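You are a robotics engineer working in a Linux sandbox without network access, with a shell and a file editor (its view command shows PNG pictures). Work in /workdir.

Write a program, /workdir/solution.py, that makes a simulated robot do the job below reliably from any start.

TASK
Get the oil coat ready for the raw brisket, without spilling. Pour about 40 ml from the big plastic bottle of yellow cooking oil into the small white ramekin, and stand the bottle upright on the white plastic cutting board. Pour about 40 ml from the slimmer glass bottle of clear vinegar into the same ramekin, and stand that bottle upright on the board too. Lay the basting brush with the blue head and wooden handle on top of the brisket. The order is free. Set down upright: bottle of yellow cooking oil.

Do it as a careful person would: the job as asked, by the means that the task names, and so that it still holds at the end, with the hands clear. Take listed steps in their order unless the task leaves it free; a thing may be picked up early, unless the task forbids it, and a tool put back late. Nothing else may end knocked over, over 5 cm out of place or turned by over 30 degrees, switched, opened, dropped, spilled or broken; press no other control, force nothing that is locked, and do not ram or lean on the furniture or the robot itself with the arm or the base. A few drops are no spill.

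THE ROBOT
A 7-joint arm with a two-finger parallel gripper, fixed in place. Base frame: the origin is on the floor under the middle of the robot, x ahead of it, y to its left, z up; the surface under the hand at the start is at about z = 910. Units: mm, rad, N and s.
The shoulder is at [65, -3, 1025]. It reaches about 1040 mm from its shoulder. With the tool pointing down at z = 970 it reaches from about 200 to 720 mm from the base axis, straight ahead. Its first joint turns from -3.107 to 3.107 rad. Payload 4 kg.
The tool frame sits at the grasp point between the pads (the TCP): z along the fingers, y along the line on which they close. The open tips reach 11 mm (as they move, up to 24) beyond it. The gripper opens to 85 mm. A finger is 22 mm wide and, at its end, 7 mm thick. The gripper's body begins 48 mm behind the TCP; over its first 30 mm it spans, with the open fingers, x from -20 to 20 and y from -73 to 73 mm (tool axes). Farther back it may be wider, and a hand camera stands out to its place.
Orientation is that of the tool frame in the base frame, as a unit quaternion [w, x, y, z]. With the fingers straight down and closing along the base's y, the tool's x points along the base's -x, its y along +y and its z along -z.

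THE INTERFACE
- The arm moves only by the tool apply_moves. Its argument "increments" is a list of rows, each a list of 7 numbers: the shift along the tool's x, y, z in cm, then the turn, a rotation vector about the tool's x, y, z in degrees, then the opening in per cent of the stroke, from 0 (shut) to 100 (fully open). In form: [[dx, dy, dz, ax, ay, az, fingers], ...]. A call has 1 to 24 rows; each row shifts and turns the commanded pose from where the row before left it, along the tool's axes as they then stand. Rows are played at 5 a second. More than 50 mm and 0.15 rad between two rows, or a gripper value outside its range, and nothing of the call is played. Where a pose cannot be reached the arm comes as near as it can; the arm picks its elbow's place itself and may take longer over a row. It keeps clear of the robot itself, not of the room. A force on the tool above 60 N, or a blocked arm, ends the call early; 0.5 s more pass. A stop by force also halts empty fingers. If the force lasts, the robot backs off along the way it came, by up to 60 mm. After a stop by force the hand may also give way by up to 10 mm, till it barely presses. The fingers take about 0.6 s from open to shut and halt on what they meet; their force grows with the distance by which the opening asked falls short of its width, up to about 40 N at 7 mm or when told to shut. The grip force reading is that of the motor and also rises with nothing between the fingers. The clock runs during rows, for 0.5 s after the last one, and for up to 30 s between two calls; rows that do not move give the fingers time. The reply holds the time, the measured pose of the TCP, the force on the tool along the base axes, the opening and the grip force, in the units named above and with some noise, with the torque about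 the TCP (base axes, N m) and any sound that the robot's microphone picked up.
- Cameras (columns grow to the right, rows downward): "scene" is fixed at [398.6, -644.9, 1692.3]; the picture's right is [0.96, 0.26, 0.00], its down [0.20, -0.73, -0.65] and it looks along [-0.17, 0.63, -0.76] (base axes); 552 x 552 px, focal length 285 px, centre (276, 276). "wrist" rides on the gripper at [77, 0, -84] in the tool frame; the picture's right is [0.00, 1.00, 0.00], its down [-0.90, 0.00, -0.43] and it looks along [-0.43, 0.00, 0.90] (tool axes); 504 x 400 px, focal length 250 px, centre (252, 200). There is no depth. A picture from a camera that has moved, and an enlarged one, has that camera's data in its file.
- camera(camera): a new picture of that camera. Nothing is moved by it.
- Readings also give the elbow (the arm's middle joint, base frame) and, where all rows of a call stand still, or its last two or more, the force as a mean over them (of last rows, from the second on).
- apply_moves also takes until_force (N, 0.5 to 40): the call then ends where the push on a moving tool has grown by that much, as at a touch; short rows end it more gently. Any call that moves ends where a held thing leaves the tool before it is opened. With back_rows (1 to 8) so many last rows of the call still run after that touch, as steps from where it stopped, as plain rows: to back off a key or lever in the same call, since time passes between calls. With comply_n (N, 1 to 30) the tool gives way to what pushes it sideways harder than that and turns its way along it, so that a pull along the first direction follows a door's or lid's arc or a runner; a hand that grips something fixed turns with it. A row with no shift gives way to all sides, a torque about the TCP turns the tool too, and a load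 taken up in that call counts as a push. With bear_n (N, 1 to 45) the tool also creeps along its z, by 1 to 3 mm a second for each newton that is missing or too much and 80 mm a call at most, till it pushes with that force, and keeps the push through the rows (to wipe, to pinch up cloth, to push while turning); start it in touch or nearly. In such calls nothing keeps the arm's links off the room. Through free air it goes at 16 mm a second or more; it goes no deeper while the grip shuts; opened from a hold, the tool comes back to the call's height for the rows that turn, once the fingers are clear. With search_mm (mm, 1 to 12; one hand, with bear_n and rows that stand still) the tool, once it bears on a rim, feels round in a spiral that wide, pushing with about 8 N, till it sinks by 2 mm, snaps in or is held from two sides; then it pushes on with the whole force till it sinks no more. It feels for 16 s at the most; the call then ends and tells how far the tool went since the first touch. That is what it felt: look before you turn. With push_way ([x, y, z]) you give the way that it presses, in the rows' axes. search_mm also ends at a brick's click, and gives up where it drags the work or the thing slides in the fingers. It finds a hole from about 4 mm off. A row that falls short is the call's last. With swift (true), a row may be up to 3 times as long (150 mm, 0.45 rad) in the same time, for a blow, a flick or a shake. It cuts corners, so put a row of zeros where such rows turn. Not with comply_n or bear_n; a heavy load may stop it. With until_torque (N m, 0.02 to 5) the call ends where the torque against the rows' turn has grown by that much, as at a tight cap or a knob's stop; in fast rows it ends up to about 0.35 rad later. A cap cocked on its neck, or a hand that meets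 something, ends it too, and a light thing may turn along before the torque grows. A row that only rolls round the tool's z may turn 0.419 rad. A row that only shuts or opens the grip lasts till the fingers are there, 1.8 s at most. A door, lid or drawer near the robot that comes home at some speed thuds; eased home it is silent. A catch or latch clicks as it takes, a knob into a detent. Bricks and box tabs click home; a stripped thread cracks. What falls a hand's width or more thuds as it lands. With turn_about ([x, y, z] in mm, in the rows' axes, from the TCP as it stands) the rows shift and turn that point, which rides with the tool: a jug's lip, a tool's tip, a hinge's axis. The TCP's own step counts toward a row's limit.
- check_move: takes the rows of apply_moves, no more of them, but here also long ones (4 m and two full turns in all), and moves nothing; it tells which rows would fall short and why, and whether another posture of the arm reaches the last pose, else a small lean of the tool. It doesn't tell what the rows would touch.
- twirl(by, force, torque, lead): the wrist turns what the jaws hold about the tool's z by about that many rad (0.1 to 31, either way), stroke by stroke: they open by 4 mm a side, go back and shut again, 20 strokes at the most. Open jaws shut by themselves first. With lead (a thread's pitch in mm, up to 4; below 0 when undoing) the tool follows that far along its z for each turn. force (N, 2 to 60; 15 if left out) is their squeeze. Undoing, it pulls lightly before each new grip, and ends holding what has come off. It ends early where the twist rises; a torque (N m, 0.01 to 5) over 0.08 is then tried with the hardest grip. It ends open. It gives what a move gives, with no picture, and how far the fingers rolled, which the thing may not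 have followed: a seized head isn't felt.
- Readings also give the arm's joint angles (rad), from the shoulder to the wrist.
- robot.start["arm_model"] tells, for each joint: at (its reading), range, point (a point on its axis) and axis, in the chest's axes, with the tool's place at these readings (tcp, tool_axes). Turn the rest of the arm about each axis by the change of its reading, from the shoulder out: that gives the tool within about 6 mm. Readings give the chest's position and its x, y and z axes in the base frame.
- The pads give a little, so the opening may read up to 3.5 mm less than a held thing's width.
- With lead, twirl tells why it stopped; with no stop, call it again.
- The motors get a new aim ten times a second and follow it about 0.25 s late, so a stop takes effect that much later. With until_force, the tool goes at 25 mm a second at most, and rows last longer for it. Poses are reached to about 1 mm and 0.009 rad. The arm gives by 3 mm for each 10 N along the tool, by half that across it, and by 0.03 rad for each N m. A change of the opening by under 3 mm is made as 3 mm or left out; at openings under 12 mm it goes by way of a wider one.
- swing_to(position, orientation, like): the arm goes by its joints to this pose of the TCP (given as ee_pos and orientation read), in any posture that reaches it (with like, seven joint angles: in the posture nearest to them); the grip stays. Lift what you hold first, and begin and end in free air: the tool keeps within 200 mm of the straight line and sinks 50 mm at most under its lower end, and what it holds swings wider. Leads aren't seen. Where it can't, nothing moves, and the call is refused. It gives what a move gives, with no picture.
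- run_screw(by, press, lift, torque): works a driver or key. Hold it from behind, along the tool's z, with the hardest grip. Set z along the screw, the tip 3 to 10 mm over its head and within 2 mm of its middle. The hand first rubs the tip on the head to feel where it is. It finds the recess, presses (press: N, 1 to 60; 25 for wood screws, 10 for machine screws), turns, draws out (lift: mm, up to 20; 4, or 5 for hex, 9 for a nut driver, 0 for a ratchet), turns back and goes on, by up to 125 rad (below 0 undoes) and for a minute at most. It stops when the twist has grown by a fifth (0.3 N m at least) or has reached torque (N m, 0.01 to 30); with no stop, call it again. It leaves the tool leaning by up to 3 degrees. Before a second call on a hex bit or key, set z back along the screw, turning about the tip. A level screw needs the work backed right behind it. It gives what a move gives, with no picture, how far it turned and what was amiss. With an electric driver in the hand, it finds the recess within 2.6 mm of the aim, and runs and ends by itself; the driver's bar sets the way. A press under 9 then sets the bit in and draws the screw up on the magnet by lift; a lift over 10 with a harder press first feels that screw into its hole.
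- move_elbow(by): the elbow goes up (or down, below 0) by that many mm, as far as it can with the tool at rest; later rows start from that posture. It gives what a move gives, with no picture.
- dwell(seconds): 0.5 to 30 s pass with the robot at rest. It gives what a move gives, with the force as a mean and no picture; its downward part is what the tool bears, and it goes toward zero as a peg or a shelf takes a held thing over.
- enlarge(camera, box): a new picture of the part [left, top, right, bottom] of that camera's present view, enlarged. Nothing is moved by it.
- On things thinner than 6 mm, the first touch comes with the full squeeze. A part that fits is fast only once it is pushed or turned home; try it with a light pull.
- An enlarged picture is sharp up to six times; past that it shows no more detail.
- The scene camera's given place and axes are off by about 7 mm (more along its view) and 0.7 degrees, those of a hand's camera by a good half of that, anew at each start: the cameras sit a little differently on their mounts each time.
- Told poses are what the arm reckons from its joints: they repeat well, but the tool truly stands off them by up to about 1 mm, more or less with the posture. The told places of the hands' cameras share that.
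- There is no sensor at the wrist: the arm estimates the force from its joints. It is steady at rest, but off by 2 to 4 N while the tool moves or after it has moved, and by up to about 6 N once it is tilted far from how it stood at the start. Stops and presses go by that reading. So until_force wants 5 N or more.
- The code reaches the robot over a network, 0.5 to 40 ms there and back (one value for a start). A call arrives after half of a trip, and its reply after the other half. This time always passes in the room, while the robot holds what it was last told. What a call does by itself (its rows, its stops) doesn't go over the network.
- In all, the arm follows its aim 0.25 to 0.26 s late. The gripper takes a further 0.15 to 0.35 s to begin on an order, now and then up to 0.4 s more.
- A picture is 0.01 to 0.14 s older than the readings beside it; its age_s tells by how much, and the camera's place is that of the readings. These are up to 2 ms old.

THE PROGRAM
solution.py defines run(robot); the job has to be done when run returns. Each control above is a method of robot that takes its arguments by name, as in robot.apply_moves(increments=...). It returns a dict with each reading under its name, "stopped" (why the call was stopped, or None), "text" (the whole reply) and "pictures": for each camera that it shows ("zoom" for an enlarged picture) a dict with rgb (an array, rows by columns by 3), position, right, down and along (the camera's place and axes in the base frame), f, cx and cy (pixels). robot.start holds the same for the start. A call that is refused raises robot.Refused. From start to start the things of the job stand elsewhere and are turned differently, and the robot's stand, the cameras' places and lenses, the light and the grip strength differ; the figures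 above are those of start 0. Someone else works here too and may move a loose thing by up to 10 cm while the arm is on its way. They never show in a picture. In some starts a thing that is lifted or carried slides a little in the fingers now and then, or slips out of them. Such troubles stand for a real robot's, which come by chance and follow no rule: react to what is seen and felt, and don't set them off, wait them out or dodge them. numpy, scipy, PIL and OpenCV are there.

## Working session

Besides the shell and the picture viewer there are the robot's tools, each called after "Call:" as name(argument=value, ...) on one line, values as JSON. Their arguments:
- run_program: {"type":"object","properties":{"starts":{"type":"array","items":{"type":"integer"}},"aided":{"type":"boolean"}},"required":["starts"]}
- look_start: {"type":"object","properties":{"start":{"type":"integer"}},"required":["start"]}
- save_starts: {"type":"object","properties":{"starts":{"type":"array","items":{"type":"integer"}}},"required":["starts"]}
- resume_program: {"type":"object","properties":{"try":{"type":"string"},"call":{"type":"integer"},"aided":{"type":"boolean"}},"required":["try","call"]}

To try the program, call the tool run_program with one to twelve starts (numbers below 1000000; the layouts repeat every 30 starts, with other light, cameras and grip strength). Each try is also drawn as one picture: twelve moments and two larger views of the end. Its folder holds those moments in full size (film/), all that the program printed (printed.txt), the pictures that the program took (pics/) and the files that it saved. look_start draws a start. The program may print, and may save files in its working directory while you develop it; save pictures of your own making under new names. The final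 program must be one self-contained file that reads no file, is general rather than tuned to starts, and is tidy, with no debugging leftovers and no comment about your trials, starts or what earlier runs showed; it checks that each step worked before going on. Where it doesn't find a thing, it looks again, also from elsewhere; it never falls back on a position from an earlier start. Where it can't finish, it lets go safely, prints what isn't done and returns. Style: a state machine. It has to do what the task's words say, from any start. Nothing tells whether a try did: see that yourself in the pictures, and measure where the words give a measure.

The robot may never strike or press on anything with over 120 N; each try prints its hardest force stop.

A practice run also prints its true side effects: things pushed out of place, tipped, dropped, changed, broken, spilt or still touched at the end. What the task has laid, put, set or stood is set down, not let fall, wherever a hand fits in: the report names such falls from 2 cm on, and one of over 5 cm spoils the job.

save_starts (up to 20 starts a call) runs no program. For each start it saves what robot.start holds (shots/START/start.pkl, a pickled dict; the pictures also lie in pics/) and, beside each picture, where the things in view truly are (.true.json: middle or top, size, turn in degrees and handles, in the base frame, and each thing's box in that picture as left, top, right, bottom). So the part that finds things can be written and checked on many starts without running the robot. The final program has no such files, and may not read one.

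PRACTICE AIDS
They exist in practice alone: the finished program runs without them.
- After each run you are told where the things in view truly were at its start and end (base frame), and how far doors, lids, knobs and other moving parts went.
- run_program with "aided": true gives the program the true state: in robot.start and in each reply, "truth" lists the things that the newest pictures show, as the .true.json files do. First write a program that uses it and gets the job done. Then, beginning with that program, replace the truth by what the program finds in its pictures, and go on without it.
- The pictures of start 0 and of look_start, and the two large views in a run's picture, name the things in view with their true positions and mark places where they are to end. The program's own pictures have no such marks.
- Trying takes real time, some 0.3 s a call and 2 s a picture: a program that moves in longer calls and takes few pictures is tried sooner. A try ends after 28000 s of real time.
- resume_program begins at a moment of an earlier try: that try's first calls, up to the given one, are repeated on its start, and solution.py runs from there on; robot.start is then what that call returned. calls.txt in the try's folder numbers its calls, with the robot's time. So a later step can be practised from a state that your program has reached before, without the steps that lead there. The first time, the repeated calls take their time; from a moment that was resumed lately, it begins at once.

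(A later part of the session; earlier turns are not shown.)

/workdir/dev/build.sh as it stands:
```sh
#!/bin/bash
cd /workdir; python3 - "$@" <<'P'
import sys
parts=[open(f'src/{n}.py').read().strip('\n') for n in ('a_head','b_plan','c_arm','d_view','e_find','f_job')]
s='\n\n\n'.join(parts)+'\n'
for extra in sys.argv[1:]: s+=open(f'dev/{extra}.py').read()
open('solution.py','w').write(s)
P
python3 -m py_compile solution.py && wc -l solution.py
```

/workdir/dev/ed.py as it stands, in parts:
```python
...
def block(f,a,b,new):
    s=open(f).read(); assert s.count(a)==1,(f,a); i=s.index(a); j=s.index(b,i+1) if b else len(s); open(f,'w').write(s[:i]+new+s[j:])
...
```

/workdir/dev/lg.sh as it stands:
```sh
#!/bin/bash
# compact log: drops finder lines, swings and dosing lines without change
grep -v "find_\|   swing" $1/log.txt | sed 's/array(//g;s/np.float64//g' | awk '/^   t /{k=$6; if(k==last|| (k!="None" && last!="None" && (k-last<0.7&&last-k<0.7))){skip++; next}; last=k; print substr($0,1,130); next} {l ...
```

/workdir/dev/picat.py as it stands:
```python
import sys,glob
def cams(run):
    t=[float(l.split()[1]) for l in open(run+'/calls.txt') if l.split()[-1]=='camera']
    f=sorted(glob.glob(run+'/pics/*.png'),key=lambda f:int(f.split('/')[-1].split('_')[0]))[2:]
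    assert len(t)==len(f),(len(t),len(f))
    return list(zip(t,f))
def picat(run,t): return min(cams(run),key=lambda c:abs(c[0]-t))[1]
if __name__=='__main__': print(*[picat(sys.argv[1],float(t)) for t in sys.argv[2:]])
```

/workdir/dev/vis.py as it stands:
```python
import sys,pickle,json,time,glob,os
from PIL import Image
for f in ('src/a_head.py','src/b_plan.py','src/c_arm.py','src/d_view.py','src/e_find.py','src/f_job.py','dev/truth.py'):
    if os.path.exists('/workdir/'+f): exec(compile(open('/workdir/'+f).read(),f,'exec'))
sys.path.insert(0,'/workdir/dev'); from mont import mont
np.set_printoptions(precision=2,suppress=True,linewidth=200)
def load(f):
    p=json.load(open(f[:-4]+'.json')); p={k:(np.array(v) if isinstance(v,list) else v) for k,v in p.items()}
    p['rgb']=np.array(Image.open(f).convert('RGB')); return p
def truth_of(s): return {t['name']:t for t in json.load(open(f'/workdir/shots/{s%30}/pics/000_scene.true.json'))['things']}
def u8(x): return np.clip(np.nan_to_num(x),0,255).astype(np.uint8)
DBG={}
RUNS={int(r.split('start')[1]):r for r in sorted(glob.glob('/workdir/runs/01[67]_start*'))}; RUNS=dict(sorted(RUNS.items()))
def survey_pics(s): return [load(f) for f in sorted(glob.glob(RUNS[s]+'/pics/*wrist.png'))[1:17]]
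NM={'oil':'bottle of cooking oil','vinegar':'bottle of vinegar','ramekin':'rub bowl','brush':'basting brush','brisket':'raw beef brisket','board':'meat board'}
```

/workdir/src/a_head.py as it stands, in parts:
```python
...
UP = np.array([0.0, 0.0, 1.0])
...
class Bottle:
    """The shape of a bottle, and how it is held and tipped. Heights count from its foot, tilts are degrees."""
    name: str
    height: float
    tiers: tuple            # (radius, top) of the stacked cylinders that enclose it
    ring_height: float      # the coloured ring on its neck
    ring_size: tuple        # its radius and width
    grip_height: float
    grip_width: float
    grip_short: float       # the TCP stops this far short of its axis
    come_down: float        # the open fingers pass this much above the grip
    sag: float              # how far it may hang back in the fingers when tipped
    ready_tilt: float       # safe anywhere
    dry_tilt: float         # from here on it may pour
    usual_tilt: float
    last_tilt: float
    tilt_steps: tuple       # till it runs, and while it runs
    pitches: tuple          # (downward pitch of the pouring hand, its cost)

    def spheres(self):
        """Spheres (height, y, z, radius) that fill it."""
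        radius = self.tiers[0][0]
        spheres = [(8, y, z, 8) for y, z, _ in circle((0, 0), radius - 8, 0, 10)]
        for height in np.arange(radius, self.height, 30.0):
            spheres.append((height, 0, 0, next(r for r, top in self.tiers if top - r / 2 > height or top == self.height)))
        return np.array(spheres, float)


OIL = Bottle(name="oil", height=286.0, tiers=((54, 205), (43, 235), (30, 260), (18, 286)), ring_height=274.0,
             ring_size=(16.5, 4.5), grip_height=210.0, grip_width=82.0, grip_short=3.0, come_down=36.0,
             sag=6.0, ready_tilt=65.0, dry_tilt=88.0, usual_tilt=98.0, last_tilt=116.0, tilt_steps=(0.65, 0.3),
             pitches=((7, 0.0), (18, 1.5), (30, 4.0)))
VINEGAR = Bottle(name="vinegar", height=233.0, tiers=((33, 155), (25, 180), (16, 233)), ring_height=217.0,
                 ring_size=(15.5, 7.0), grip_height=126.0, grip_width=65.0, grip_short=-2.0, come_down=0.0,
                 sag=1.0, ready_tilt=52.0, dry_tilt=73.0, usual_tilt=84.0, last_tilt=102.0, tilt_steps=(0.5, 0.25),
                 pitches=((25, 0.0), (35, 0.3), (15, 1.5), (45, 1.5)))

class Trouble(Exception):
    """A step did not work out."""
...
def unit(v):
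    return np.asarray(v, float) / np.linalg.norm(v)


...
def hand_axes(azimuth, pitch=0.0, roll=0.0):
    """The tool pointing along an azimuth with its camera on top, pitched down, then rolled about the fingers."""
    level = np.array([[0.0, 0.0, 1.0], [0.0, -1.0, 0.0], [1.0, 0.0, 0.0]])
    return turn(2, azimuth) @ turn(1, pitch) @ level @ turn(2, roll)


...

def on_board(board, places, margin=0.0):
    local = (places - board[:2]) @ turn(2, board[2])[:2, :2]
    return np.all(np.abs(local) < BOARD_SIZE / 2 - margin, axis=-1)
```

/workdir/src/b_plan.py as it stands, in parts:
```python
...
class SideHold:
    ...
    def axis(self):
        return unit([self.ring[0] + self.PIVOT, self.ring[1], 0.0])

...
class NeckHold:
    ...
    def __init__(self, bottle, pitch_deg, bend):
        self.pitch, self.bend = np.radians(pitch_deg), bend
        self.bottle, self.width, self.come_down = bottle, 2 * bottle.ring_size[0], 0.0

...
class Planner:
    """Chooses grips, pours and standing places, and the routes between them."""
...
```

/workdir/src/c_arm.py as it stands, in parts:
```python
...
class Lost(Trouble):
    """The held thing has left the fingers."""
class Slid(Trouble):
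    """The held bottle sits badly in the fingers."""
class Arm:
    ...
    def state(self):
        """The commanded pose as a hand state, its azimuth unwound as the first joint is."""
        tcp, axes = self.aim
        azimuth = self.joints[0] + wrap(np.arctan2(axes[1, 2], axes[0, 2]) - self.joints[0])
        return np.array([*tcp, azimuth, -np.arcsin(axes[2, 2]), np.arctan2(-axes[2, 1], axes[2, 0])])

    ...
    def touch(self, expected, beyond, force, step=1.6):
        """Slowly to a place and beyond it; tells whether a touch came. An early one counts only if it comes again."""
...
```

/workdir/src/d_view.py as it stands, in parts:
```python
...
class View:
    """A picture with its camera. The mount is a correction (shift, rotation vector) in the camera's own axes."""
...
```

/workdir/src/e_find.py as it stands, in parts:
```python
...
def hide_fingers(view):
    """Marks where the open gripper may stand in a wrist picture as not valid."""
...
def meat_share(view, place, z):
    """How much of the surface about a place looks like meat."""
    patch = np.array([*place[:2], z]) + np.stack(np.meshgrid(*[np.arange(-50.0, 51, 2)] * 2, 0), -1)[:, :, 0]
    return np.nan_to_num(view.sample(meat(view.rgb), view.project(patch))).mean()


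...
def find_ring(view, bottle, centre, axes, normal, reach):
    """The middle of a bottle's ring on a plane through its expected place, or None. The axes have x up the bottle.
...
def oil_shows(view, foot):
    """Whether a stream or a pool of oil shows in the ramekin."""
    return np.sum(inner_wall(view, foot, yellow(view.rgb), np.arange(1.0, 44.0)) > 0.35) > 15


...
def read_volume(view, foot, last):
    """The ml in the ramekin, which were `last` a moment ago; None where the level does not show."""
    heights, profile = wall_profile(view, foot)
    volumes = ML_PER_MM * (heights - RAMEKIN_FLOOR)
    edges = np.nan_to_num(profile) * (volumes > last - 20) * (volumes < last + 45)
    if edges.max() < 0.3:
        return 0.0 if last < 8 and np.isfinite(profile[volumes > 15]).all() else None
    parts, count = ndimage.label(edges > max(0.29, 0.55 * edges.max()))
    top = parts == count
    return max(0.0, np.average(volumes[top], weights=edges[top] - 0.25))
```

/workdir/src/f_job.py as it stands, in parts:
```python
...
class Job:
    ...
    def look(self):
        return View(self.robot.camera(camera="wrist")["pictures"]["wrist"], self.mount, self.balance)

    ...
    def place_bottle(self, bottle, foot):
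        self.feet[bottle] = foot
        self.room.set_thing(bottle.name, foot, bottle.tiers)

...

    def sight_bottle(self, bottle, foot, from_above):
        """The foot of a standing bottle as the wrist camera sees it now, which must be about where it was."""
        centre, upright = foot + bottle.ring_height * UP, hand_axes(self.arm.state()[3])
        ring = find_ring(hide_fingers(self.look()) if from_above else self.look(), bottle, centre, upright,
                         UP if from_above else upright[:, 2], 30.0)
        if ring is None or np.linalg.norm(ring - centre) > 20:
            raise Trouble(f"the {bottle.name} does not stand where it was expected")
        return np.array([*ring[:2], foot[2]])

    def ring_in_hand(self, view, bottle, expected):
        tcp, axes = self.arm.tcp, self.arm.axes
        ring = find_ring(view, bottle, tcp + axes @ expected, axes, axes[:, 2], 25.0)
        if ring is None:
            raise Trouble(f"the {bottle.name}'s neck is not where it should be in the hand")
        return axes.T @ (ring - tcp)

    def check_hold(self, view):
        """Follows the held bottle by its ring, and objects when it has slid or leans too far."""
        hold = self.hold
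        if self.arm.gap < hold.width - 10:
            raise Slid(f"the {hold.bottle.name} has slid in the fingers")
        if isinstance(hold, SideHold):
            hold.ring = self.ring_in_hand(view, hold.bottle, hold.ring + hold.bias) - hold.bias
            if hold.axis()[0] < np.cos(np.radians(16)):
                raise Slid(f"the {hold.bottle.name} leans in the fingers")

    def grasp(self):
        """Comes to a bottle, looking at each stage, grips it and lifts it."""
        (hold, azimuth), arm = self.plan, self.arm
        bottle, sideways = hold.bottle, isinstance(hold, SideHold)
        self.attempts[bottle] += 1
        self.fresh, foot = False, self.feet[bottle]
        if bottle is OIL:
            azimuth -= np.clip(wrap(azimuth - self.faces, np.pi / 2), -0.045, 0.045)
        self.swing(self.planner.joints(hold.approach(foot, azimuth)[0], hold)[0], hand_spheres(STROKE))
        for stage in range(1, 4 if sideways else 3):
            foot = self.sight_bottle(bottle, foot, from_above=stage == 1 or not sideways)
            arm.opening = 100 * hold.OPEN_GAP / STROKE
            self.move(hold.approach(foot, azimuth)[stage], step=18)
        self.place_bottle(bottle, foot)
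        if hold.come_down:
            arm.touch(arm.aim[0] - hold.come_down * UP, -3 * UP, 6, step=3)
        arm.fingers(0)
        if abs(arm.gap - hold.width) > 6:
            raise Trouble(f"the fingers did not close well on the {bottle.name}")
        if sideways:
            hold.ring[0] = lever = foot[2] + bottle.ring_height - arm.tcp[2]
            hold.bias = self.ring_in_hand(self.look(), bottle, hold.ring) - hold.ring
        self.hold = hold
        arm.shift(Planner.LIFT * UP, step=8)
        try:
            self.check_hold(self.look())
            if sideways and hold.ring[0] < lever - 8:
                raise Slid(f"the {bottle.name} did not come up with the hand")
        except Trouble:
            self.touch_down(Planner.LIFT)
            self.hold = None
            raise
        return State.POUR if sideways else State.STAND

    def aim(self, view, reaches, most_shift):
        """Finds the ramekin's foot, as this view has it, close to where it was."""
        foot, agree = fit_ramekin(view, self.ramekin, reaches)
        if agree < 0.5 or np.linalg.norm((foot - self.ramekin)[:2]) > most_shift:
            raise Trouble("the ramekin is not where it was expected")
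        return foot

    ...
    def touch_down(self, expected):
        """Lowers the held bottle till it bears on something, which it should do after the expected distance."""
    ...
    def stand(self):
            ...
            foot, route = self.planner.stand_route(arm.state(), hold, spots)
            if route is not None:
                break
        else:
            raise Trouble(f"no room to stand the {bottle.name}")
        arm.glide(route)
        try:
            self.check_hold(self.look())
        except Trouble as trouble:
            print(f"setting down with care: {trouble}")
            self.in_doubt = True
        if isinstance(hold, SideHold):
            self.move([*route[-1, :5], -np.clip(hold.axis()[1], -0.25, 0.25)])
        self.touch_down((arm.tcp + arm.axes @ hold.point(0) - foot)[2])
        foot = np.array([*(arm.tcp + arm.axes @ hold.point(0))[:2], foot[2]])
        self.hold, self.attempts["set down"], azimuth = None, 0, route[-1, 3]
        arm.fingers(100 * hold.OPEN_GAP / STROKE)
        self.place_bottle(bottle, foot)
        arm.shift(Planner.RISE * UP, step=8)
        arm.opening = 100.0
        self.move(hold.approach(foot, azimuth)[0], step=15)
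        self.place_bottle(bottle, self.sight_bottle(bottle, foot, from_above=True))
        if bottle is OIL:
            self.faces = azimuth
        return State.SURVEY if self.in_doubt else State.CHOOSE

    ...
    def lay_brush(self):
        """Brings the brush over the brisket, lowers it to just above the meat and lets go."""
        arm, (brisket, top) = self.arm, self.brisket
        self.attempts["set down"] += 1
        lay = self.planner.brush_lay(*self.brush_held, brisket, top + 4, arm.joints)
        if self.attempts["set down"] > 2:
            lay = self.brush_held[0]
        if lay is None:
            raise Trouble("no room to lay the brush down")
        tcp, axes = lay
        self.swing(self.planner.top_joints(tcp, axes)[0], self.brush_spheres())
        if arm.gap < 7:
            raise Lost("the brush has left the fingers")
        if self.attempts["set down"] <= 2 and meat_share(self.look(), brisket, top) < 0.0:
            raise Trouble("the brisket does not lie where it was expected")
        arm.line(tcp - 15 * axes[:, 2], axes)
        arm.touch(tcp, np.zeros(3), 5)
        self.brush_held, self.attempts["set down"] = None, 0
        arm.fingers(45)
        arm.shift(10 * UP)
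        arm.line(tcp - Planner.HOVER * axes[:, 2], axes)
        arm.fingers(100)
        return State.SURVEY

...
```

```bash
cd /workdir; dev/lg.sh runs/025_start2 170 | head -90; cat runs/025_start2/printed.txt
```

```text
== survey 0.0 cpu 1
   mount [0.3 0.5 2.4] [-4.5 -4.   0.6] 0.86
   errors ('board', [ 0.3, -0.8])) ('ramekin', [-0.4, -1.3])) ('oil', [-1.2,  0.3])) ('vinegar', [ 1., -2.])) ('brush', [ 1., -3.])) brisket ([ 225.2, -400.6,    2. ]), (
== choose 45.9 cpu 14
   grip oil 0.0 None least 4.0 cpu 0.7
   pour az [-95.   7.] 1 112.0 gap [31.] legs 2 cpu 0.0
   grip oil 0.0 -40.0 least 4.0 cpu 0.6
   stand [539.5 114.4 921. ] 45.0 legs 2 cpu 0.6
   grip vinegar 45.0 70.0 least 4.0 cpu 0.6
== grasp 45.9 cpu 31
   ring [ 0.  -2.5  1.8] vs truth [ 0.  -0.8  0.2]
   ring [ 0.   0.4 -0.2] vs truth [ 0.  -0.5  0. ]
   fingers 0 gap 25.7 tcp [ 361.3    6.2 1139.6] t 86.3
   neck hold gap 25.7 mid [-75.1   0.   84.1] true ([-75.7,   0.4,  84.6]), 0)
== stand 87.6 cpu 31
   stand [539.5 114.4 921. ] 45.0 legs 2 cpu 0.6
   neck hold gap 25.7 mid [-75.1   0.   84.1] true ([-75.2,   0.1,  84.8]), 1)
   touch [ 534.8  109.7 1150.6] [-0.5  0.1 -2.3]
   fingers 82.3529411764706 gap 70.3 tcp [ 534.8  109.7 1150.5] t 97.8
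   TRUTH bottle of vinegar [ 540.  115. 1067.] -> [ 541.  114. 1037.] tilt 0 at 102.4
   ring [0.  0.7 0.2] vs truth [ 0.  -0.3 -0.3]
== choose 102.4 cpu 32
   pour az [-95.   7.] 1 112.0 gap [31.] legs 2 cpu 0.1
   grip oil 0.0 -40.0 least 4.0 cpu 1.1
== grasp 102.4 cpu 33
   ring [0.  0.4 1.5] vs truth [0.  0.9 0.4]
   ring [-0.6  0.6  0. ] vs truth [0.  1.5 0.4]
   ring [-0.6 -0.1  0. ] vs truth [0.  1.3 0.4]
   touch [ 539.6  -85.3 1122.2] [-0.3 -1.9  2.9]
   fingers 0 gap 81.5 tcp [ 538.6  -85.4 1122.8] t 124.0
   hold ring [61.3  0.4  3. ] bias [ 0.1  0.9 -0. ] gap 81.5 mid [-69.7  -0.2   3. ] true ([-69.8,  -0.7,   3.9]), 0)
== pour 125.3 cpu 33
   pour az [-90.   7.] 1 112.0 gap [31.8] legs 2 cpu 0.1
   hold ring [58. -9.  3.] bias [ 0.1  0.9 -0. ] gap 79.5 mid [-72.1   5.7   3. ] true ([-74.8,   4.4,   4.8]), 60)
   ramekin [-2.7  3.9  4.7] 1.0 vs truth [-3.2  2.6]
   t 142.5 tilt 92.34 ml 17.03 peak 0.3 gap 79.5 ring [58.5 -9.5  3. ] ram [0.1 4.8 4.1] 0.96
   t 144.2 tilt 92.34 ml None peak 0.27 gap 79.5 ring [58.2 -9.4  3. ] ram [0.  4.8 4.1] 0.96
   t 152.1 tilt 87.58 ml 17.0 peak 0.31 gap 79.5 ring [58.4 -9.6  3. ] ram [0.2 4.6 4.6] 1.0
   t 152.9 tilt 87.58 ml None peak 0.27 gap 79.5 ring [58.4 -9.6  3. ] ram [0.2 4.6 4.6] 1.0
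!! pour Trouble('the level in the ramekin cannot be read') 156.4
== recover 156.4 cpu 36
== stand 156.4 cpu 36
   stand [704.3 279.1 921. ] -40.0 legs 2 cpu 0.7
   hold ring [47.5 -8.5  3. ] bias [ 0.1  0.9 -0. ] gap 76.6 mid [-82.5   7.4   3. ] true ([-80.9,   5.8,   8.2]), 6)
   touch [ 701.3  280.3 1146.5] [ 1.4 -2.6  1.1]
   fingers 100.0 gap 85.1 tcp [ 701.1  280.5 1146.5] t 172.2
   TRUTH bottle of cooking oil [ 704.  272. 1084.] -> [ 713.  279. 1064.] tilt 0 at 176.9
   ring [ 0.  -2.6 10. ] vs truth [0.  1.2 3.1]
== survey 176.9 cpu 37
   mount [ 0.4 -0.6  2.5] [-3.6 -3.8  0.7] 0.86
   errors ('board', [ 0.4, -0.6])) ('ramekin', [-0.3, -1.2])) ('oil', [1. , 1.2])) ('vinegar', [-1. , -1.5])) ('brush', [ 1., -3.])) brisket ([ 225. , -399.9,    2. ]), (
== choose 220.0 cpu 48
   pour az [-80.   7.] 1 112.0 gap [31.3] legs 2 cpu 1.2
   grip oil 0.0 -35.0 least 4.0 cpu 2.0
== grasp 220.0 cpu 63
   ring [0.  2.9 2.3] vs truth [0.  1.3 2.3]
   ring [0.3 0.2 0. ] vs truth [0.  1.5 2.3]
   ring [ 0.2  0.1 -0. ] vs truth [0.  1.6 2.3]
   fingers 0 gap 82.8 tcp [ 711.7  279.1 1131. ] t 267.3
   hold ring [55.   0.5  3. ] bias [ 0.8  0.9 -0. ] gap 78.5 mid [-76.   -0.3   3. ] true ([-75.7,  -1. ,   2. ]), 1)
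   touch [ 711.4  278.9 1139.6] [ 0.  -1.7  4.1]
   touch [ 711.6  278.6 1139.7] [ 0.  -2.2  3. ]
!! grasp Slid('the oil did not come up with the hand') 274.8
== recover 274.8 cpu 64
   fingers 100 gap 85.1 tcp [ 711.6  278.7 1139.7] t 276.7
== survey 282.1 cpu 64
   TRUTH bottle of cooking oil [ 714.  278. 1082.] -> [ 713.  279. 1064.] tilt 0 at 292.8
   mount [ 0.5 -0.7  1.7] [-3.8 -4.1  0.6] 0.87
   errors ('board', [ 0.9, -0.7])) ('ramekin', [-0.5, -1.5])) ('oil', [2.5, 0.8])) ('vinegar', [-1. , -1.5])) ('brush', [ 1., -3.])) brisket ([ 224.3, -400.2,    2. ]), (
== choose 324.9 cpu 74
   pour az [-80.   7.] 1 112.0 gap [31.3] legs 3 cpu 0.4
   grip oil 0.0 -35.0 least 4.0 cpu 1.1
== grasp 324.9 cpu 88
   ring [0.  3.9 1.5] vs truth [0.  1.7 3. ]
   ring [ 0.5  0.3 -0. ] vs truth [0.  2.1 3. ]
   ring [0.3 0.3 0. ] vs truth [0.  2.3 3. ]
   touch [ 712.3  277.5 1130.9] [ 1.7 -0.7  3.6]
   fingers 0 gap 82.8 tcp [ 711.5  277.1 1131.4] t 368.6
   hold ring [63.6 -0.   3. ] bias [ 1.   1.9 -0. ] gap 82.8 mid [-67.4   0.    3. ] true ([-67.1,  -0.3,   1.1]), 0)
== pour 369.9 cpu 88
   pour az [-80.   7.] 1 112.0 gap [31.4] legs 2 cpu 1.3
   hold ring [ 59.2 -12.6   3. ] bias [ 1.   1.9 -0. ] gap 81.2 mid [-70.2   7.5   3. ] true ([-72.5,   5.7,   2.1]), 58)
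   ramekin [-4.5  3.5  4.2] 1.0 vs truth [-5.  2.]
   t 386.1 tilt 87.87 ml None peak 0.27 gap 80.9 ring [ 59.  -14.2   3. ] ram [-0.5  4.1  4.4] 1.0
!! pour Trouble('the level in the ramekin cannot be read') 398.9
== recover 398.9 cpu 92
== stand 398.9 cpu 92
   stand [667.4 241.8 921. ] -40.0 legs 3 cpu 1.0
   hold ring [45.3 -6.1  3. ] bias [ 1.   1.9 -0. ] gap 75.6 mid [-85.1   5.7   3. ] true ([-81.8,   3.1,   7.4]), 5)
   touch [ 664.8  242.9 1148.3] [ 2.  -2.7  3. ]
POUR: the level in the ramekin cannot be read
GRASP: the oil did not come up with the hand
POUR: the level in the ramekin cannot be read
Not done: pour the oil; pour the vinegar; lay the brush on the brisket
```

```bash
cd /workdir; cat > dev/t31.py <<'E'
exec(open('/workdir/dev/vis.py').read())
from picat import cams
def meet(S,z,w):
    N=w*np.outer(UP,UP); r=w*z*UP
    for o,d in S: A=np.eye(3)-np.outer(d,d); N=N+A; r=r+A@o
    return np.linalg.solve(N,r)
for run in sys.argv[1:]:
  D=pickle.load(open(run+'/looks.pkl','rb')); C=cams(run); print(run); S=[]
  for i,d in enumerate(D[:len(C)]):
    if d['state']!='grasp' or d['bottle'] is not None: S=[]; continue
    b=min((OIL,VINEGAR),key=lambda b:np.linalg.norm((d['truth'][NM[b.name]][0]-d['tcp']-50*d['axes'][:,2])[:2]))
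    v=View(load(C[i][1]),d['mount'],d['balance']); c=d['truth'][NM[b.name]][0]+(b.ring_height-b.height/2)*UP
    if np.linalg.norm((c-d['tcp'])[:2])<25: continue
    up=hand_axes(np.arctan2(d['axes'][1,2],d['axes'][0,2])); n=unit(c-v.position)
    if not S or d['axes'][2,2]<-.3: hide_fingers(v)
    r=find_ring(v,b,c,up,n,25.)
    if r is None: print('none'); continue
    S.append((v.position,unit(r-v.position)))
    print(' t %5.1f %-7s pitch %2.0f n %d'%(d['t'],b.name,-np.degrees(np.arcsin(d['axes'][2,2])),len(S)),*[(up.T@(meet(S,c[2],w)-c)).round(1) for w in (100,0.2,0.07,0.02)])
E
python3 dev/t31.py runs/025_start19 runs/025_start2 runs/024_start3 runs/024_start25
```

```text
runs/025_start19
 t  74.4 oil     pitch 45 n 1 [0.  1.6 5. ] [0.  1.6 5. ] [0.  1.6 5. ] [0.  1.6 5. ]
 t  76.1 oil     pitch 45 n 2 [0.  1.8 4.3] [0.6 1.9 3.9] [1.3 1.9 3.5] [2.3 1.9 3. ]
 t 110.2 oil     pitch -0 n 1 [ 0.  -3.8  8.4] [-0.  -3.8  8.4] [-0.  -3.8  8.4] [-0.  -3.8  8.4]
 t 112.2 oil     pitch -0 n 2 [ 0.  -3.2 11.9] [ 5.6 -2.9  1.5] [ 7.4 -2.7 -2. ] [ 8.5 -2.7 -4. ]
 t 113.8 oil     pitch -0 n 3 [ 0.  -3.  13.7] [ 6.  -2.7  1.3] [ 7.6 -2.6 -2.1] [ 8.5 -2.5 -4. ]
 t 197.6 vinegar pitch  0 n 1 [ 0.  -3.2  8.8] [-0.  -3.2  8.8] [ 0.  -3.2  8.8] [-0.  -3.2  8.8]
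 t 200.4 vinegar pitch -0 n 2 [ 0.1 -1.5  4.9] [ 8.3 -1.3 -3.1] [ 9.1 -1.3 -3.9] [ 9.4 -1.3 -4.2]
 t 202.0 vinegar pitch -0 n 3 [ 0.2 -0.9  0.7] [ 8.6 -0.8 -3.7] [ 9.1 -0.8 -3.9] [ 9.2 -0.8 -4. ]
 t 309.5 vinegar pitch -0 n 1 [ 0.  -3.7 10. ] [-0.  -3.7 10. ] [ 0.  -3.7 10. ] [ 0.  -3.7 10. ]
 t 312.2 vinegar pitch -0 n 2 [ 0.1 -1.8  6.5] [ 7.6 -1.6 -1.1] [ 8.4 -1.6 -1.8] [ 8.7 -1.6 -2.1]
 t 313.8 vinegar pitch -0 n 3 [ 0.2 -1.1  2.2] [ 8.3 -1.  -2.1] [ 8.7 -1.  -2.3] [ 8.9 -1.  -2.4]
 t 404.2 vinegar pitch -0 n 1 [ 0.  -3.6  8.9] [ 0.  -3.6  8.9] [ 0.  -3.6  8.9] [-0.  -3.6  8.9]
 t 406.9 vinegar pitch -0 n 2 [ 0.1 -1.6  5.3] [ 7.7 -1.4 -2.3] [ 8.4 -1.3 -3. ] [ 8.7 -1.3 -3.4]
 t 408.5 vinegar pitch  0 n 3 [ 0.2 -0.8  1.2] [ 8.2 -0.7 -3.2] [ 8.7 -0.7 -3.4] [ 8.8 -0.7 -3.5]
runs/025_start2
 t  81.0 vinegar pitch 45 n 1 [ 0.  -0.8  0.5] [-0.  -0.8  0.5] [-0.  -0.8  0.5] [-0.  -0.8  0.5]
 t  82.8 vinegar pitch 45 n 2 [ 0.  -0.6  0.4] [ 0.2 -0.6  0.2] [ 0.4 -0.6  0.1] [ 0.7 -0.6 -0.1]
 t 113.4 oil     pitch  0 n 1 [0.  0.9 0.2] [-0.   0.9  0.2] [-0.   0.9  0.2] [-0.   0.9  0.2]
 t 115.4 oil     pitch  0 n 2 [-0.   1.2 -0.1] [-0.5  1.2  0.8] [-0.6  1.2  1.1] [-0.7  1.2  1.3]
 t 117.0 oil     pitch  0 n 3 [-0.   1.3 -0.3] [-0.6  1.2  0.9] [-0.7  1.2  1.2] [-0.8  1.2  1.4]
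 t 257.3 oil     pitch  0 n 1 [0.  1.2 2.2] [0.  1.2 2.2] [-0.   1.2  2.2] [-0.   1.2  2.2]
 t 259.3 oil     pitch  0 n 2 [0.  1.3 2.5] [0.5 1.3 1.7] [0.6 1.3 1.4] [0.7 1.3 1.2]
 t 260.9 oil     pitch  0 n 3 [0.  1.4 2.8] [0.5 1.4 1.7] [0.7 1.4 1.3] [0.8 1.4 1.2]
 t 358.4 oil     pitch -0 n 1 [0.  1.7 3.6] [0.  1.7 3.6] [0.  1.7 3.6] [0.  1.7 3.6]
 t 360.4 oil     pitch -0 n 2 [0.  1.9 4. ] [0.6 1.9 2.9] [0.8 1.9 2.5] [0.9 1.9 2.3]
 t 362.0 oil     pitch -0 n 3 [0.  2.  4.2] [0.6 2.  2.9] [0.8 2.  2.5] [0.9 2.  2.3]
runs/024_start3
 t  78.1 oil     pitch  0 n 1 [-0.   0.9  0.4] [0.  0.9 0.4] [-0.   0.9  0.4] [0.  0.9 0.4]
 t  80.1 oil     pitch  0 n 2 [-0.   1.3  0.1] [-0.4  1.3  0.8] [-0.6  1.3  1.1] [-0.7  1.3  1.3]
 t  81.7 oil     pitch -0 n 3 [-0.   1.2  0.2] [-0.3  1.2  0.8] [-0.4  1.2  0.9] [-0.4  1.2  1.1]
 t 152.9 vinegar pitch  0 n 1 [0.  1.9 1.8] [0.  1.9 1.8] [-0.   1.9  1.8] [-0.   1.9  1.8]
 t 155.7 vinegar pitch  0 n 2 [0.  2.3 1.7] [0.4 2.3 1.2] [0.4 2.3 1.2] [0.4 2.3 1.2]
 t 157.3 vinegar pitch -0 n 3 [0.  2.4 1.5] [0.5 2.4 1.1] [0.5 2.4 1.1] [0.5 2.4 1.1]
 t 303.4 vinegar pitch -0 n 1 [0.  3.6 0.8] [-0.   3.6  0.8] [-0.   3.6  0.8] [-0.   3.6  0.8]
 t 306.1 vinegar pitch -0 n 2 [0.  3.4 0.7] [0.3 3.4 0.4] [0.3 3.4 0.4] [0.3 3.4 0.4]
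 t 307.7 vinegar pitch  0 n 3 [0.  3.4 0.7] [0.2 3.4 0.5] [0.2 3.4 0.5] [0.2 3.4 0.5]
 t 431.0 vinegar pitch  0 n 1 [ 0.   0.7 -1.1] [ 0.   0.7 -1.1] [-0.   0.7 -1.1] [-0.   0.7 -1.1]
 t 433.7 vinegar pitch -0 n 2 [ 0.   0.9 -1.2] [ 0.7  0.9 -2. ] [ 0.7  0.9 -2.1] [ 0.8  0.9 -2.1]
 t 435.3 vinegar pitch -0 n 3 [ 0.   1.  -1.4] [ 0.6  1.  -2. ] [ 0.7  1.  -2. ] [ 0.7  1.  -2. ]
runs/024_start25
 t  78.7 oil     pitch  0 n 1 [0.  0.9 3.3] [0.  0.9 3.3] [0.  0.9 3.3] [-0.   0.9  3.3]
 t  80.7 oil     pitch  0 n 2 [-0.   1.   3.2] [-0.2  1.   3.5] [-0.2  1.   3.6] [-0.3  1.   3.7]
 t  82.3 oil     pitch  0 n 3 [-0.   0.8  3.2] [-0.1  0.8  3.4] [-0.2  0.8  3.5] [-0.2  0.8  3.6]
 t 151.9 vinegar pitch -0 n 1 [0.  0.2 1.7] [-0.   0.2  1.7] [-0.   0.2  1.7] [-0.   0.2  1.7]
 t 154.7 vinegar pitch -0 n 2 [-0.   0.7  1.8] [-0.2  0.7  2. ] [-0.2  0.7  2. ] [-0.2  0.7  2. ]
 t 156.3 vinegar pitch  0 n 3 [-0.   0.9  1.7] [-0.1  0.9  1.8] [-0.1  0.9  1.8] [-0.1  0.9  1.8]
 t 271.7 vinegar pitch -0 n 1 [0.  2.2 0.4] [0.  2.2 0.4] [-0.   2.2  0.4] [-0.   2.2  0.4]
 t 274.5 vinegar pitch  0 n 2 [0.  2.4 0.3] [ 0.6  2.4 -0.4] [ 0.7  2.4 -0.5] [ 0.7  2.4 -0.5]
 t 276.1 vinegar pitch  0 n 3 [0.  2.4 0.1] [ 0.7  2.4 -0.5] [ 0.7  2.4 -0.5] [ 0.7  2.4 -0.5]
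 t 415.0 vinegar pitch -0 n 1 [-0.   2.2  0.6] [0.  2.2 0.6] [0.  2.2 0.6] [0.  2.2 0.6]
 t 417.8 vinegar pitch -0 n 2 [0.  2.4 0.5] [ 0.7  2.4 -0.3] [ 0.7  2.4 -0.3] [ 0.8  2.4 -0.4]
 t 419.4 vinegar pitch -0 n 3 [0.  2.5 0.1] [ 0.9  2.5 -0.5] [ 0.9  2.5 -0.6] [ 0.9  2.5 -0.6]
```

```bash
cd /workdir; cat > dev/e1.py <<'E'
import sys; sys.path.insert(0,'dev'); from ed import *
sub(A,'''    ring_size: tuple        # its radius and width
''','''    ring_size: tuple        # its radius and width
    neck_width: float
''')
sub(A,"ring_size=(16.5, 4.5), grip_height=210.0, grip_width=82.0, grip_short=3.0, come_down=36.0,\n             sag=6.0,","ring_size=(16.5, 4.5), neck_width=29.0, grip_height=210.0, grip_width=82.0, grip_short=3.0,\n             come_down=36.0, sag=6.0,")
sub(A,"ring_size=(15.5, 7.0), grip_height=126.0, grip_width=65.0, grip_short=-2.0, come_down=0.0,\n                 sag=1.0,","ring_size=(15.5, 7.0), neck_width=26.0, grip_height=130.0, grip_width=65.0, grip_short=-2.0,\n                 come_down=0.0, sag=1.0,")
sub(A," last_tilt=116.0, tilt_steps=(0.65, 0.3),\n             pitches"," last_tilt=116.0,\n             tilt_steps=(0.65, 0.3), pitches")
sub(A," last_tilt=102.0, tilt_steps=(0.5, 0.25),\n                 pitches"," last_tilt=102.0,\n                 tilt_steps=(0.5, 0.25), pitches")
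sub(A,'''def on_board(''','''def meeting_point(sights, z):
    """The point nearest to lines of sight (origin, direction), with a slight pull toward a height."""
    pulls = [(z * UP, 0.15 * np.outer(UP, UP))] + [(origin, np.eye(3) - np.outer(way, way)) for origin, way in sights]
    return np.linalg.solve(sum(pull for _, pull in pulls), sum(pull @ origin for origin, pull in pulls))


def on_board(''')
sub(B,"bottle, 2 * bottle.ring_size[0], 0.0","bottle, bottle.neck_width, 0.0")
block(F,"    def sight_bottle(","    def ring_in_hand(",'''    def sight_bottle(self, bottle, foot, from_above):
        """The line of sight to the ring of a standing bottle, which must be about where it was."""
        centre, upright = foot + bottle.ring_height * UP, hand_axes(self.arm.state()[3])
        view = hide_fingers(self.look()) if from_above else self.look()
        ring = find_ring(view, bottle, centre, upright, UP if from_above else upright[:, 2], 30.0)
        if ring is None or np.linalg.norm(ring - centre) > 22:
            raise Trouble(f"the {bottle.name} does not stand where it was expected")
        return view.position - bottle.ring_height * UP, unit(ring - view.position)

''')
sub(F,'''        if self.arm.gap < hold.width - 10:
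            raise Slid(f"the {hold.bottle.name} has slid in the fingers")
        if isinstance(hold, SideHold):
            hold.ring = self.ring_in_hand(view, hold.bottle, hold.ring + hold.bias) - hold.bias
            if hold.axis()[0] < np.cos(np.radians(16)):
                raise Slid(f"the {hold.bottle.name} leans in the fingers")
''','''        if isinstance(hold, SideHold):
            hold.ring = self.ring_in_hand(view, hold.bottle, hold.ring + hold.bias) - hold.bias
            if hold.axis()[0] < np.cos(np.radians(16)):
                raise Slid(f"the {hold.bottle.name} leans in the fingers")
        if self.arm.gap < hold.width - 10:
            raise Slid(f"the {hold.bottle.name} has slid in the fingers")
''')
sub(F,'''        for stage in range(1, 4 if sideways else 3):
            foot = self.sight_bottle(bottle, foot, from_above=stage == 1 or not sideways)
''','''        sights, support = [], foot[2]
        for stage in range(1, 4 if sideways else 3):
            sights.append(self.sight_bottle(bottle, foot, from_above=stage == 1 or not sideways))
            foot = meeting_point(sights, support)
''')
sub(F,'''        self.place_bottle(bottle, foot)
        if hold.come_down:
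            arm.touch(arm.aim[0] - hold.come_down * UP, -3 * UP, 6, step=3)
''','''        self.place_bottle(bottle, np.array([*foot[:2], support]))
        if hold.come_down:
            arm.touch(arm.aim[0] - hold.come_down * UP, -7 * UP, 6, step=3)
''')
sub(F,"self.place_bottle(bottle, self.sight_bottle(bottle, foot, from_above=True))","self.place_bottle(bottle, meeting_point([self.sight_bottle(bottle, foot, from_above=True)], foot[2]))")
sub(F,'''        """The line of sight to the ring of a standing bottle, which must be about where it was."""''','''        """A line on which the foot of a standing bottle lies, going by its ring; it must be about where it was."""''')
E
python3 dev/e1.py; sed -n 55,70p src/a_head.py; cat dev/t22.py
```

```text
        spheres = [(8, y, z, 8) for y, z, _ in circle((0, 0), radius - 8, 0, 10)]
        for height in np.arange(radius, self.height, 30.0):
            spheres.append((height, 0, 0, next(r for r, top in self.tiers if top - r / 2 > height or top == self.height)))
        return np.array(spheres, float)


OIL = Bottle(name="oil", height=286.0, tiers=((54, 205), (43, 235), (30, 260), (18, 286)), ring_height=274.0,
             ring_size=(16.5, 4.5), neck_width=29.0, grip_height=210.0, grip_width=82.0, grip_short=3.0,
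             come_down=36.0, sag=6.0, ready_tilt=65.0, dry_tilt=88.0, usual_tilt=98.0, last_tilt=116.0,
             tilt_steps=(0.65, 0.3), pitches=((7, 0.0), (18, 1.5), (30, 4.0)))
VINEGAR = Bottle(name="vinegar", height=233.0, tiers=((33, 155), (25, 180), (16, 233)), ring_height=217.0,
                 ring_size=(15.5, 7.0), neck_width=26.0, grip_height=130.0, grip_width=65.0, grip_short=-2.0,
                 come_down=0.0, sag=1.0, ready_tilt=52.0, dry_tilt=73.0, usual_tilt=84.0, last_tilt=102.0,
                 tilt_steps=(0.5, 0.25), pitches=((25, 0.0), (35, 0.3), (15, 1.5), (45, 1.5)))


exec(open('/workdir/dev/vis.py').read())
from picat import cams
run=sys.argv[1]; D=pickle.load(open(run+'/looks.pkl','rb')); C=cams(run); last=0.; out=[]
for d,(t,f) in zip(D,C):
    if d['state']=='pour' and abs(d['axes'][2,0])<0.35:
        v=View(load(f),d['mount'],d['balance']); foot,ag=fit_ramekin(v,d['ramekin'],(5,2)); r=read_volume(v,foot,last); last=last if r is None else r
        out.append('%.0f:%s'%(t,'-' if r is None else '%.1f'%r))
print(' '.join(out))
```

```bash
cd /workdir; cat > dev/e2.py <<'E'
import sys; sys.path.insert(0,'dev'); from ed import *
sub(E,'''    if edges.max() < 0.3:
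''','''    if edges.max() < (0.3 if last >= 8 or oil_shows(view, foot) else 0.7):
''')
sub(F,'''            raise Trouble(f"the {bottle.name}'s neck is not where it should be in the hand")''','''            raise Slid(f"the {bottle.name}'s neck is not where it should be in the hand")''')
sub(F,'''        hold = self.hold
        if isinstance(hold, SideHold):
            hold.ring = self''','''        hold = self.hold
        if self.arm.gap < 10:
            raise Lost(f"the {hold.bottle.name} has left the fingers")
        if isinstance(hold, SideHold):
            hold.ring = self''')
sub(F,'''        except Trouble:
            self.touch_down(Planner.LIFT)''','''        except Slid:
            self.touch_down(Planner.LIFT)''')
sub(F,'''        except Trouble as trouble:
            print(f"setting down with care''','''        except Slid as trouble:
            print(f"setting down with care''')
sub(F,"meat_share(self.look(), brisket, top) < 0.0","meat_share(self.look(), brisket, top) < 0.15")
E
python3 dev/e2.py; python3 dev/t22.py runs/025_start2; python3 dev/t22.py runs/025_start19;  python3 dev/t22.py runs/024_start3
```

```text
136:0.0 137:0.0 138:0.0 138:0.0 139:0.0 140:0.0 141:0.0 142:0.0 142:0.0 143:0.0 144:0.0 148:0.0 149:0.0 150:0.0 150:0.0 151:0.0 152:0.0 153:0.0 154:0.0 385:0.0 386:0.0 387:0.0 388:0.0 391:0.0 392:0.0 392:0.0 393:0.0 394:0.0 395:0.0 396:0.0 396:0.0
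138:0.0 138:0.0 139:0.0 140:0.0 141:0.0 142:0.0 143:0.0 144:0.0 144:0.0 145:0.0 146:0.0 147:0.0 148:0.0 148:0.0 149:0.0 150:0.0 151:0.0 152:0.0 153:0.0 153:0.0 154:16.8 155:23.2 159:33.4 160:33.3 160:33.4 161:33.4 162:33.5 163:33.7 164:37.2 167:41.0 168:41.0 169:41.1
100:0.0 101:0.0 102:0.0 102:0.0 103:0.0 104:0.0 105:0.0 106:0.0 106:0.0 107:0.0 108:0.0 109:0.0 110:0.0 111:0.0 112:0.0 112:0.0 113:0.0 114:0.0 115:0.0 116:0.0 116:14.9 117:19.3 118:28.0 119:37.5 122:42.1 172:38.8 172:38.2 173:38.1 174:38.2 175:38.2 176:38.0 177:38.1 177:38.0 178:38.1 179:38.1 180:38.0 181:38.1 182:37.7 182:37.7 183:37.7 184:37.7 185:37.8 186:37.8 186:38.1 187:38.1 188:37.7 189:37.6 190:37.7 191:37.5 191:37.5 192:34.7 193:40.0 194:44.5 195:50.6 195:55.1 196:58.5 197:60.0 198:65.1 199:69.6 322:81.1 323:78.5 324:78.5 324:78.6 325:78.4 326:79.9 327:80.2 328:79.8 329:78.4 330:80.9 450:76.9 451:76.5 452:76.4 453:76.6 454:76.4 454:76.7 455:76.5 456:77.0 457:77.0 458:76.5 458:77.1 459:76.2 460:77.1 461:77.1 462:77.0 463:77.0 463:77.9 464:78.0 465:77.1 466:78.0 467:77.6 468:78.0 468:77.6 469:77.6 470:77.6 471:77.7 472:78.0 472:78.9 473:82.9 474:87.5 475:88.4 476:94.8
```

```bash
cd /workdir; dev/build.sh log; timeout 500 python3 dev/plantest.py 8 22 13 5 2>&1 | tail -30 | cut -c1-200
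```

```text
1721 solution.py
8 | oil sw1 az70 g37 P(-40 p7 h100 g17 z359) S400,596 | vin sw1 az95 g37 P(130 p35 h100 g28 z194) S333,426 | br1/3  5
22 | VIN45 sw2 az45 g47 S400,617 z58 | oil sw1 az70 g37 P(-50 p7 h112 g31 z301) S354,384 | vin sw1 az135 g62 P(135 p35 h100 g24 z309) S467,617 | br1/2  9
13 | oil sw1 az60 g51 P(80 p7 h112 g31 z288) S354,596 | vin sw1 az-25 g41 P(-15 p25 h100 g28 z160) S333,426 | br2/2  4
5 | oil sw1 az60 g49 P(70 p7 h100 g14 z326) S400,596 | vin sw1 az90 g38 P(75 p25 h100 g28 z176) S333,426 | br2/2  6
```

Call:
run_program(starts=[8,22,13,5], aided=true)

```text
start 8: the program ran to its end; ended at 409 s after 235 calls; force stops 0; side effects: none; picture: runs/026_start8/film.png
truly, at the start (base frame, mm): bottle of cooking oil middle [426.0, 211.0, 1053.0], turned 60.0 degrees; rub bowl middle [326.0, 47.0, 933.0], turned 84.0 degrees; meat board top [350.0, 540.0, 921.0], turned 90.0 degrees; bottle of vinegar middle [340.0, 313.0, 1026.0], turned 90.0 degrees; basting brush middle [500.0, 350.0, 916.0], turned 90.0 degrees; raw beef brisket middle [485.0, -171.0, 932.0]; plastic board middle [350.0, 540.0, 915.0], turned 90.0 degrees
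truly, at the end (base frame, mm): bottle of cooking oil middle [353.0, 609.0, 1064.0], turned 66.0 degrees; rub bowl middle [326.0, 47.0, 933.0], turned 84.0 degrees; meat board top [350.0, 540.0, 921.0], turned 90.0 degrees; bottle of vinegar middle [340.0, 313.0, 1026.0], turned 90.0 degrees; basting brush middle [500.0, 350.0, 916.0], turned 90.0 degrees; raw beef brisket middle [485.0, -171.0, 932.0]; salt dial middle [499.0, 8.0, 1066.0], turned to 0.0 degrees (shut -90.0, open 120.0)
truly, parts that move: salt dial turns from -90 (shut) to 120 (open) degrees: 0 at the start, 0 to 0 on the way, 0 at the end; kitchen scale tare button slides from 0 (shut) to 2 (open) mm: -0 at the start, -0 to -0 on the way, -0 at the end; dial turns from 0 (shut) to 355 (open) degrees: 0 at the start, 0 to 0 on the way, 0 at the end; head of the pepper mill turns from 0 (shut) to 3600 (open) degrees: -0 at the start, -0 to -0 on the way, -0 at the end
GRASP: the held thing left the fingers
POUR: the oil leans in the fingers
POUR: the oil leans in the fingers
Not done: pour the oil; pour the vinegar; stand the vinegar on the board; lay the brush on the brisket

start 22: the program ran to its end; ended at 370 s after 410 calls; force stops 0; side effects: vinegar is still touched; picture: runs/026_start22/film.png
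truly, at the start (base frame, mm): bottle of cooking oil middle [426.0, 211.0, 1053.0], turned 60.0 degrees; rub bowl middle [330.0, 100.0, 933.0], turned 90.0 degrees; meat board top [350.0, 540.0, 921.0], turned 90.0 degrees; bottle of vinegar middle [294.0, 253.0, 1026.0], turned 17.0 degrees; basting brush middle [500.0, 350.0, 916.0], turned 90.0 degrees; raw beef brisket middle [485.0, -171.0, 932.0]; salt dial middle [499.0, 9.0, 1066.0], turned to 0.0 degrees (shut -90.0, open 120.0); salt canister middle [500.0, 10.0, 989.0], turned 90.0 degrees; green oil cap middle [417.0, 82.0, 916.0], turned 90.0 degrees; used paper towel middle [561.0, 114.0, 923.0], its own corners [[516.0, 200.0, 911.0], [504.0, 121.0, 938.0], [614.0, 112.0, 936.0], [631.0, 152.0, 910.0]], 61% lying open; grey baking sheet middle [467.0, -178.0, 919.0], turned 89.0 degrees; pepper lid middle [698.0, -34.0, 1039.0], turned 55.0 degrees; jar of black pepper middle [698.0, -34.0, 977.0], turned 55.0 degrees; paper towel on the roll middle [741.0, 143.0, 1066.0], its own corners [[817.0, 180.0, 930.0], [837.0, 159.0, 1200.0], [693.0, 198.0, 1201.0], [693.0, 199.0, 930.0]], 5% lying open; roll of paper towels middle [742.0, 170.0, 1069.0], turned 90.0 degrees; paper towel on the roll middle [761.0, 184.0, 1067.0], its own corners [[694.0, 199.0, 930.0], [693.0, 198.0, 1201.0], [752.0, 115.0, 1204.0], [747.0, 114.0, 933.0]], 3% lying open
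truly, at the end (base frame, mm): bottle of cooking oil middle [302.0, 430.0, 1064.0], turned 95.0 degrees; rub bowl middle [330.0, 100.0, 933.0], turned 90.0 degrees; meat board top [350.0, 540.0, 921.0], turned 90.0 degrees; bottle of vinegar middle [349.0, 676.0, 1085.0], turned 53.0 degrees; basting brush middle [500.0, 350.0, 916.0], turned 90.0 degrees; raw beef brisket middle [485.0, -171.0, 932.0]; plastic board middle [350.0, 540.0, 915.0], turned 90.0 degrees; kitchen scale middle [400.0, 830.0, 919.0], turned 0.0 degrees; dial middle [140.0, 900.0, 958.0], turned to 0.0 degrees (shut 0.0, open 355.0); kitchen timer middle [140.0, 900.0, 927.0], turned 20.0 degrees; lid middle [600.0, 915.0, 1004.0], turned 0.0 degrees; teaspoon middle [650.0, 750.0, 917.0], turned 90.0 degrees; spice jar middle [600.0, 915.0, 960.0], turned 0.0 degrees; head of the pepper mill middle [0.0, 800.0, 1053.0], turned to -0.0 degrees (shut 0.0, open 3600.0); empty pepper mill middle [0.0, 800.0, 969.0], turned 90.0 degrees; lid middle [670.0, 915.0, 1004.0], turned 12.0 degrees
truly, parts that move: salt dial turns from -90 (shut) to 120 (open) degrees: 0 at the start, 0 to 0 on the way, 0 at the end; kitchen scale tare button slides from 0 (shut) to 2 (open) mm: -0 at the start, -0 to -0 on the way, -0 at the end; dial turns from 0 (shut) to 355 (open) degrees: 0 at the start, 0 to 0 on the way, 0 at the end; head of the pepper mill turns from 0 (shut) to 3600 (open) degrees: -0 at the start, -0 to -0 on the way, -0 at the end
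poured 39 ml of oil
POUR: the level in the ramekin cannot be read
STAND: the bottle did not touch down
STAND: the bottle did not touch down
STAND: the bottle did not touch down
STAND: the bottle did not touch down
STAND: the bottle did not touch down
Not done: lay the brush on the brisket

start 13: the program ran to its end; ended at 517 s after 399 calls; force stops 0; side effects: none; picture: runs/026_start13/film.png
truly, at the start (base frame, mm): bottle of cooking oil middle [576.0, 261.0, 1053.0], turned 60.0 degrees; rub bowl middle [447.0, 127.0, 933.0], turned -173.0 degrees; meat board top [500.0, 590.0, 921.0], turned 90.0 degrees; bottle of vinegar middle [446.0, 314.0, 1026.0], turned 15.0 degrees; basting brush middle [650.0, 400.0, 916.0], turned 90.0 degrees; raw beef brisket middle [635.0, -121.0, 932.0]; salt dial middle [649.0, 59.0, 1066.0], turned to 0.0 degrees (shut -90.0, open 120.0); salt canister middle [650.0, 60.0, 989.0], turned 90.0 degrees; grey baking sheet middle [617.0, -128.0, 919.0], turned 89.0 degrees; green oil cap middle [567.0, 132.0, 916.0], turned 90.0 degrees
truly, at the end (base frame, mm): bottle of cooking oil middle [500.0, 718.0, 1064.0], turned 66.0 degrees; rub bowl middle [447.0, 127.0, 933.0], turned -173.0 degrees; meat board top [500.0, 590.0, 921.0], turned 90.0 degrees; bottle of vinegar middle [428.0, 585.0, 1037.0], turned 114.0 degrees; basting brush middle [638.0, -133.0, 959.0], turned 9.0 degrees; raw beef brisket middle [635.0, -121.0, 932.0]
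truly, parts that move: salt dial turns from -90 (shut) to 120 (open) degrees: 0 at the start, 0 to 0 on the way, 0 at the end; utensil drawer slides from 0 (shut) to 385 (open) mm: 0 at the start, 0 to 0 on the way, 0 at the end; kitchen scale tare button slides from 0 (shut) to 2 (open) mm: -0 at the start, -0 to -0 on the way, -0 at the end; dial turns from 0 (shut) to 355 (open) degrees: 0 at the start, 0 to 0 on the way, 0 at the end; head of the pepper mill turns from 0 (shut) to 3600 (open) degrees: -0 at the start, -0 to -0 on the way, -0 at the end
poured 42 ml of oil
STAND: the oil does not stand where it was expected
poured 45 ml of vinegar
PICK_BRUSH: the held thing left the fingers
CHOOSE: something is not in sight or cannot be got at
Not done: lay the brush on the brisket

start 5: the program ran to its end; ended at 438 s after 355 calls; force stops 0; side effects: none; picture: runs/026_start5/film.png
truly, at the start (base frame, mm): bottle of cooking oil middle [476.0, 161.0, 1053.0], turned 60.0 degrees; rub bowl middle [373.0, 24.0, 933.0], turned 16.0 degrees; meat board top [400.0, 490.0, 921.0], turned 90.0 degrees; bottle of vinegar middle [345.0, 242.0, 1026.0], turned -57.0 degrees; basting brush middle [550.0, 300.0, 916.0], turned 90.0 degrees; raw beef brisket middle [535.0, -221.0, 932.0]; salt dial middle [549.0, -41.0, 1066.0], turned to 0.0 degrees (shut -90.0, open 120.0); green oil cap middle [467.0, 32.0, 916.0], turned 90.0 degrees; salt canister middle [550.0, -40.0, 989.0], turned 90.0 degrees; plastic board middle [400.0, 490.0, 915.0], turned 90.0 degrees; used paper towel middle [611.0, 64.0, 923.0], its own corners [[566.0, 150.0, 911.0], [554.0, 71.0, 938.0], [664.0, 62.0, 936.0], [681.0, 102.0, 910.0]], 61% lying open
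truly, at the end (base frame, mm): bottle of cooking oil middle [399.0, 594.0, 1064.0], turned 120.0 degrees; rub bowl middle [373.0, 24.0, 933.0], turned 16.0 degrees; meat board top [400.0, 490.0, 921.0], turned 90.0 degrees; bottle of vinegar middle [333.0, 426.0, 1037.0], turned -42.0 degrees; basting brush middle [538.0, -225.0, 958.0], turned -21.0 degrees; raw beef brisket middle [535.0, -221.0, 932.0]; salt dial middle [549.0, -41.0, 1066.0], turned to 0.0 degrees (shut -90.0, open 120.0)
truly, parts that move: salt dial turns from -90 (shut) to 120 (open) degrees: 0 at the start, 0 to 0 on the way, 0 at the end; head of the pepper mill turns from 0 (shut) to 3600 (open) degrees: -0 at the start, -0 to -0 on the way, -0 at the end; dial turns from 0 (shut) to 355 (open) degrees: 0 at the start, 0 to 0 on the way, 0 at the end; kitchen scale tare button slides from 0 (shut) to 2 (open) mm: -0 at the start, -0 to -0 on the way, -0 at the end; corner drawer slides from 0 (shut) to 425 (open) mm: 0 at the start, 0 to 0 on the way, 0 at the end
POUR: the oil leans in the fingers
poured 40 ml of oil
poured 37 ml of vinegar
The job is done.
```

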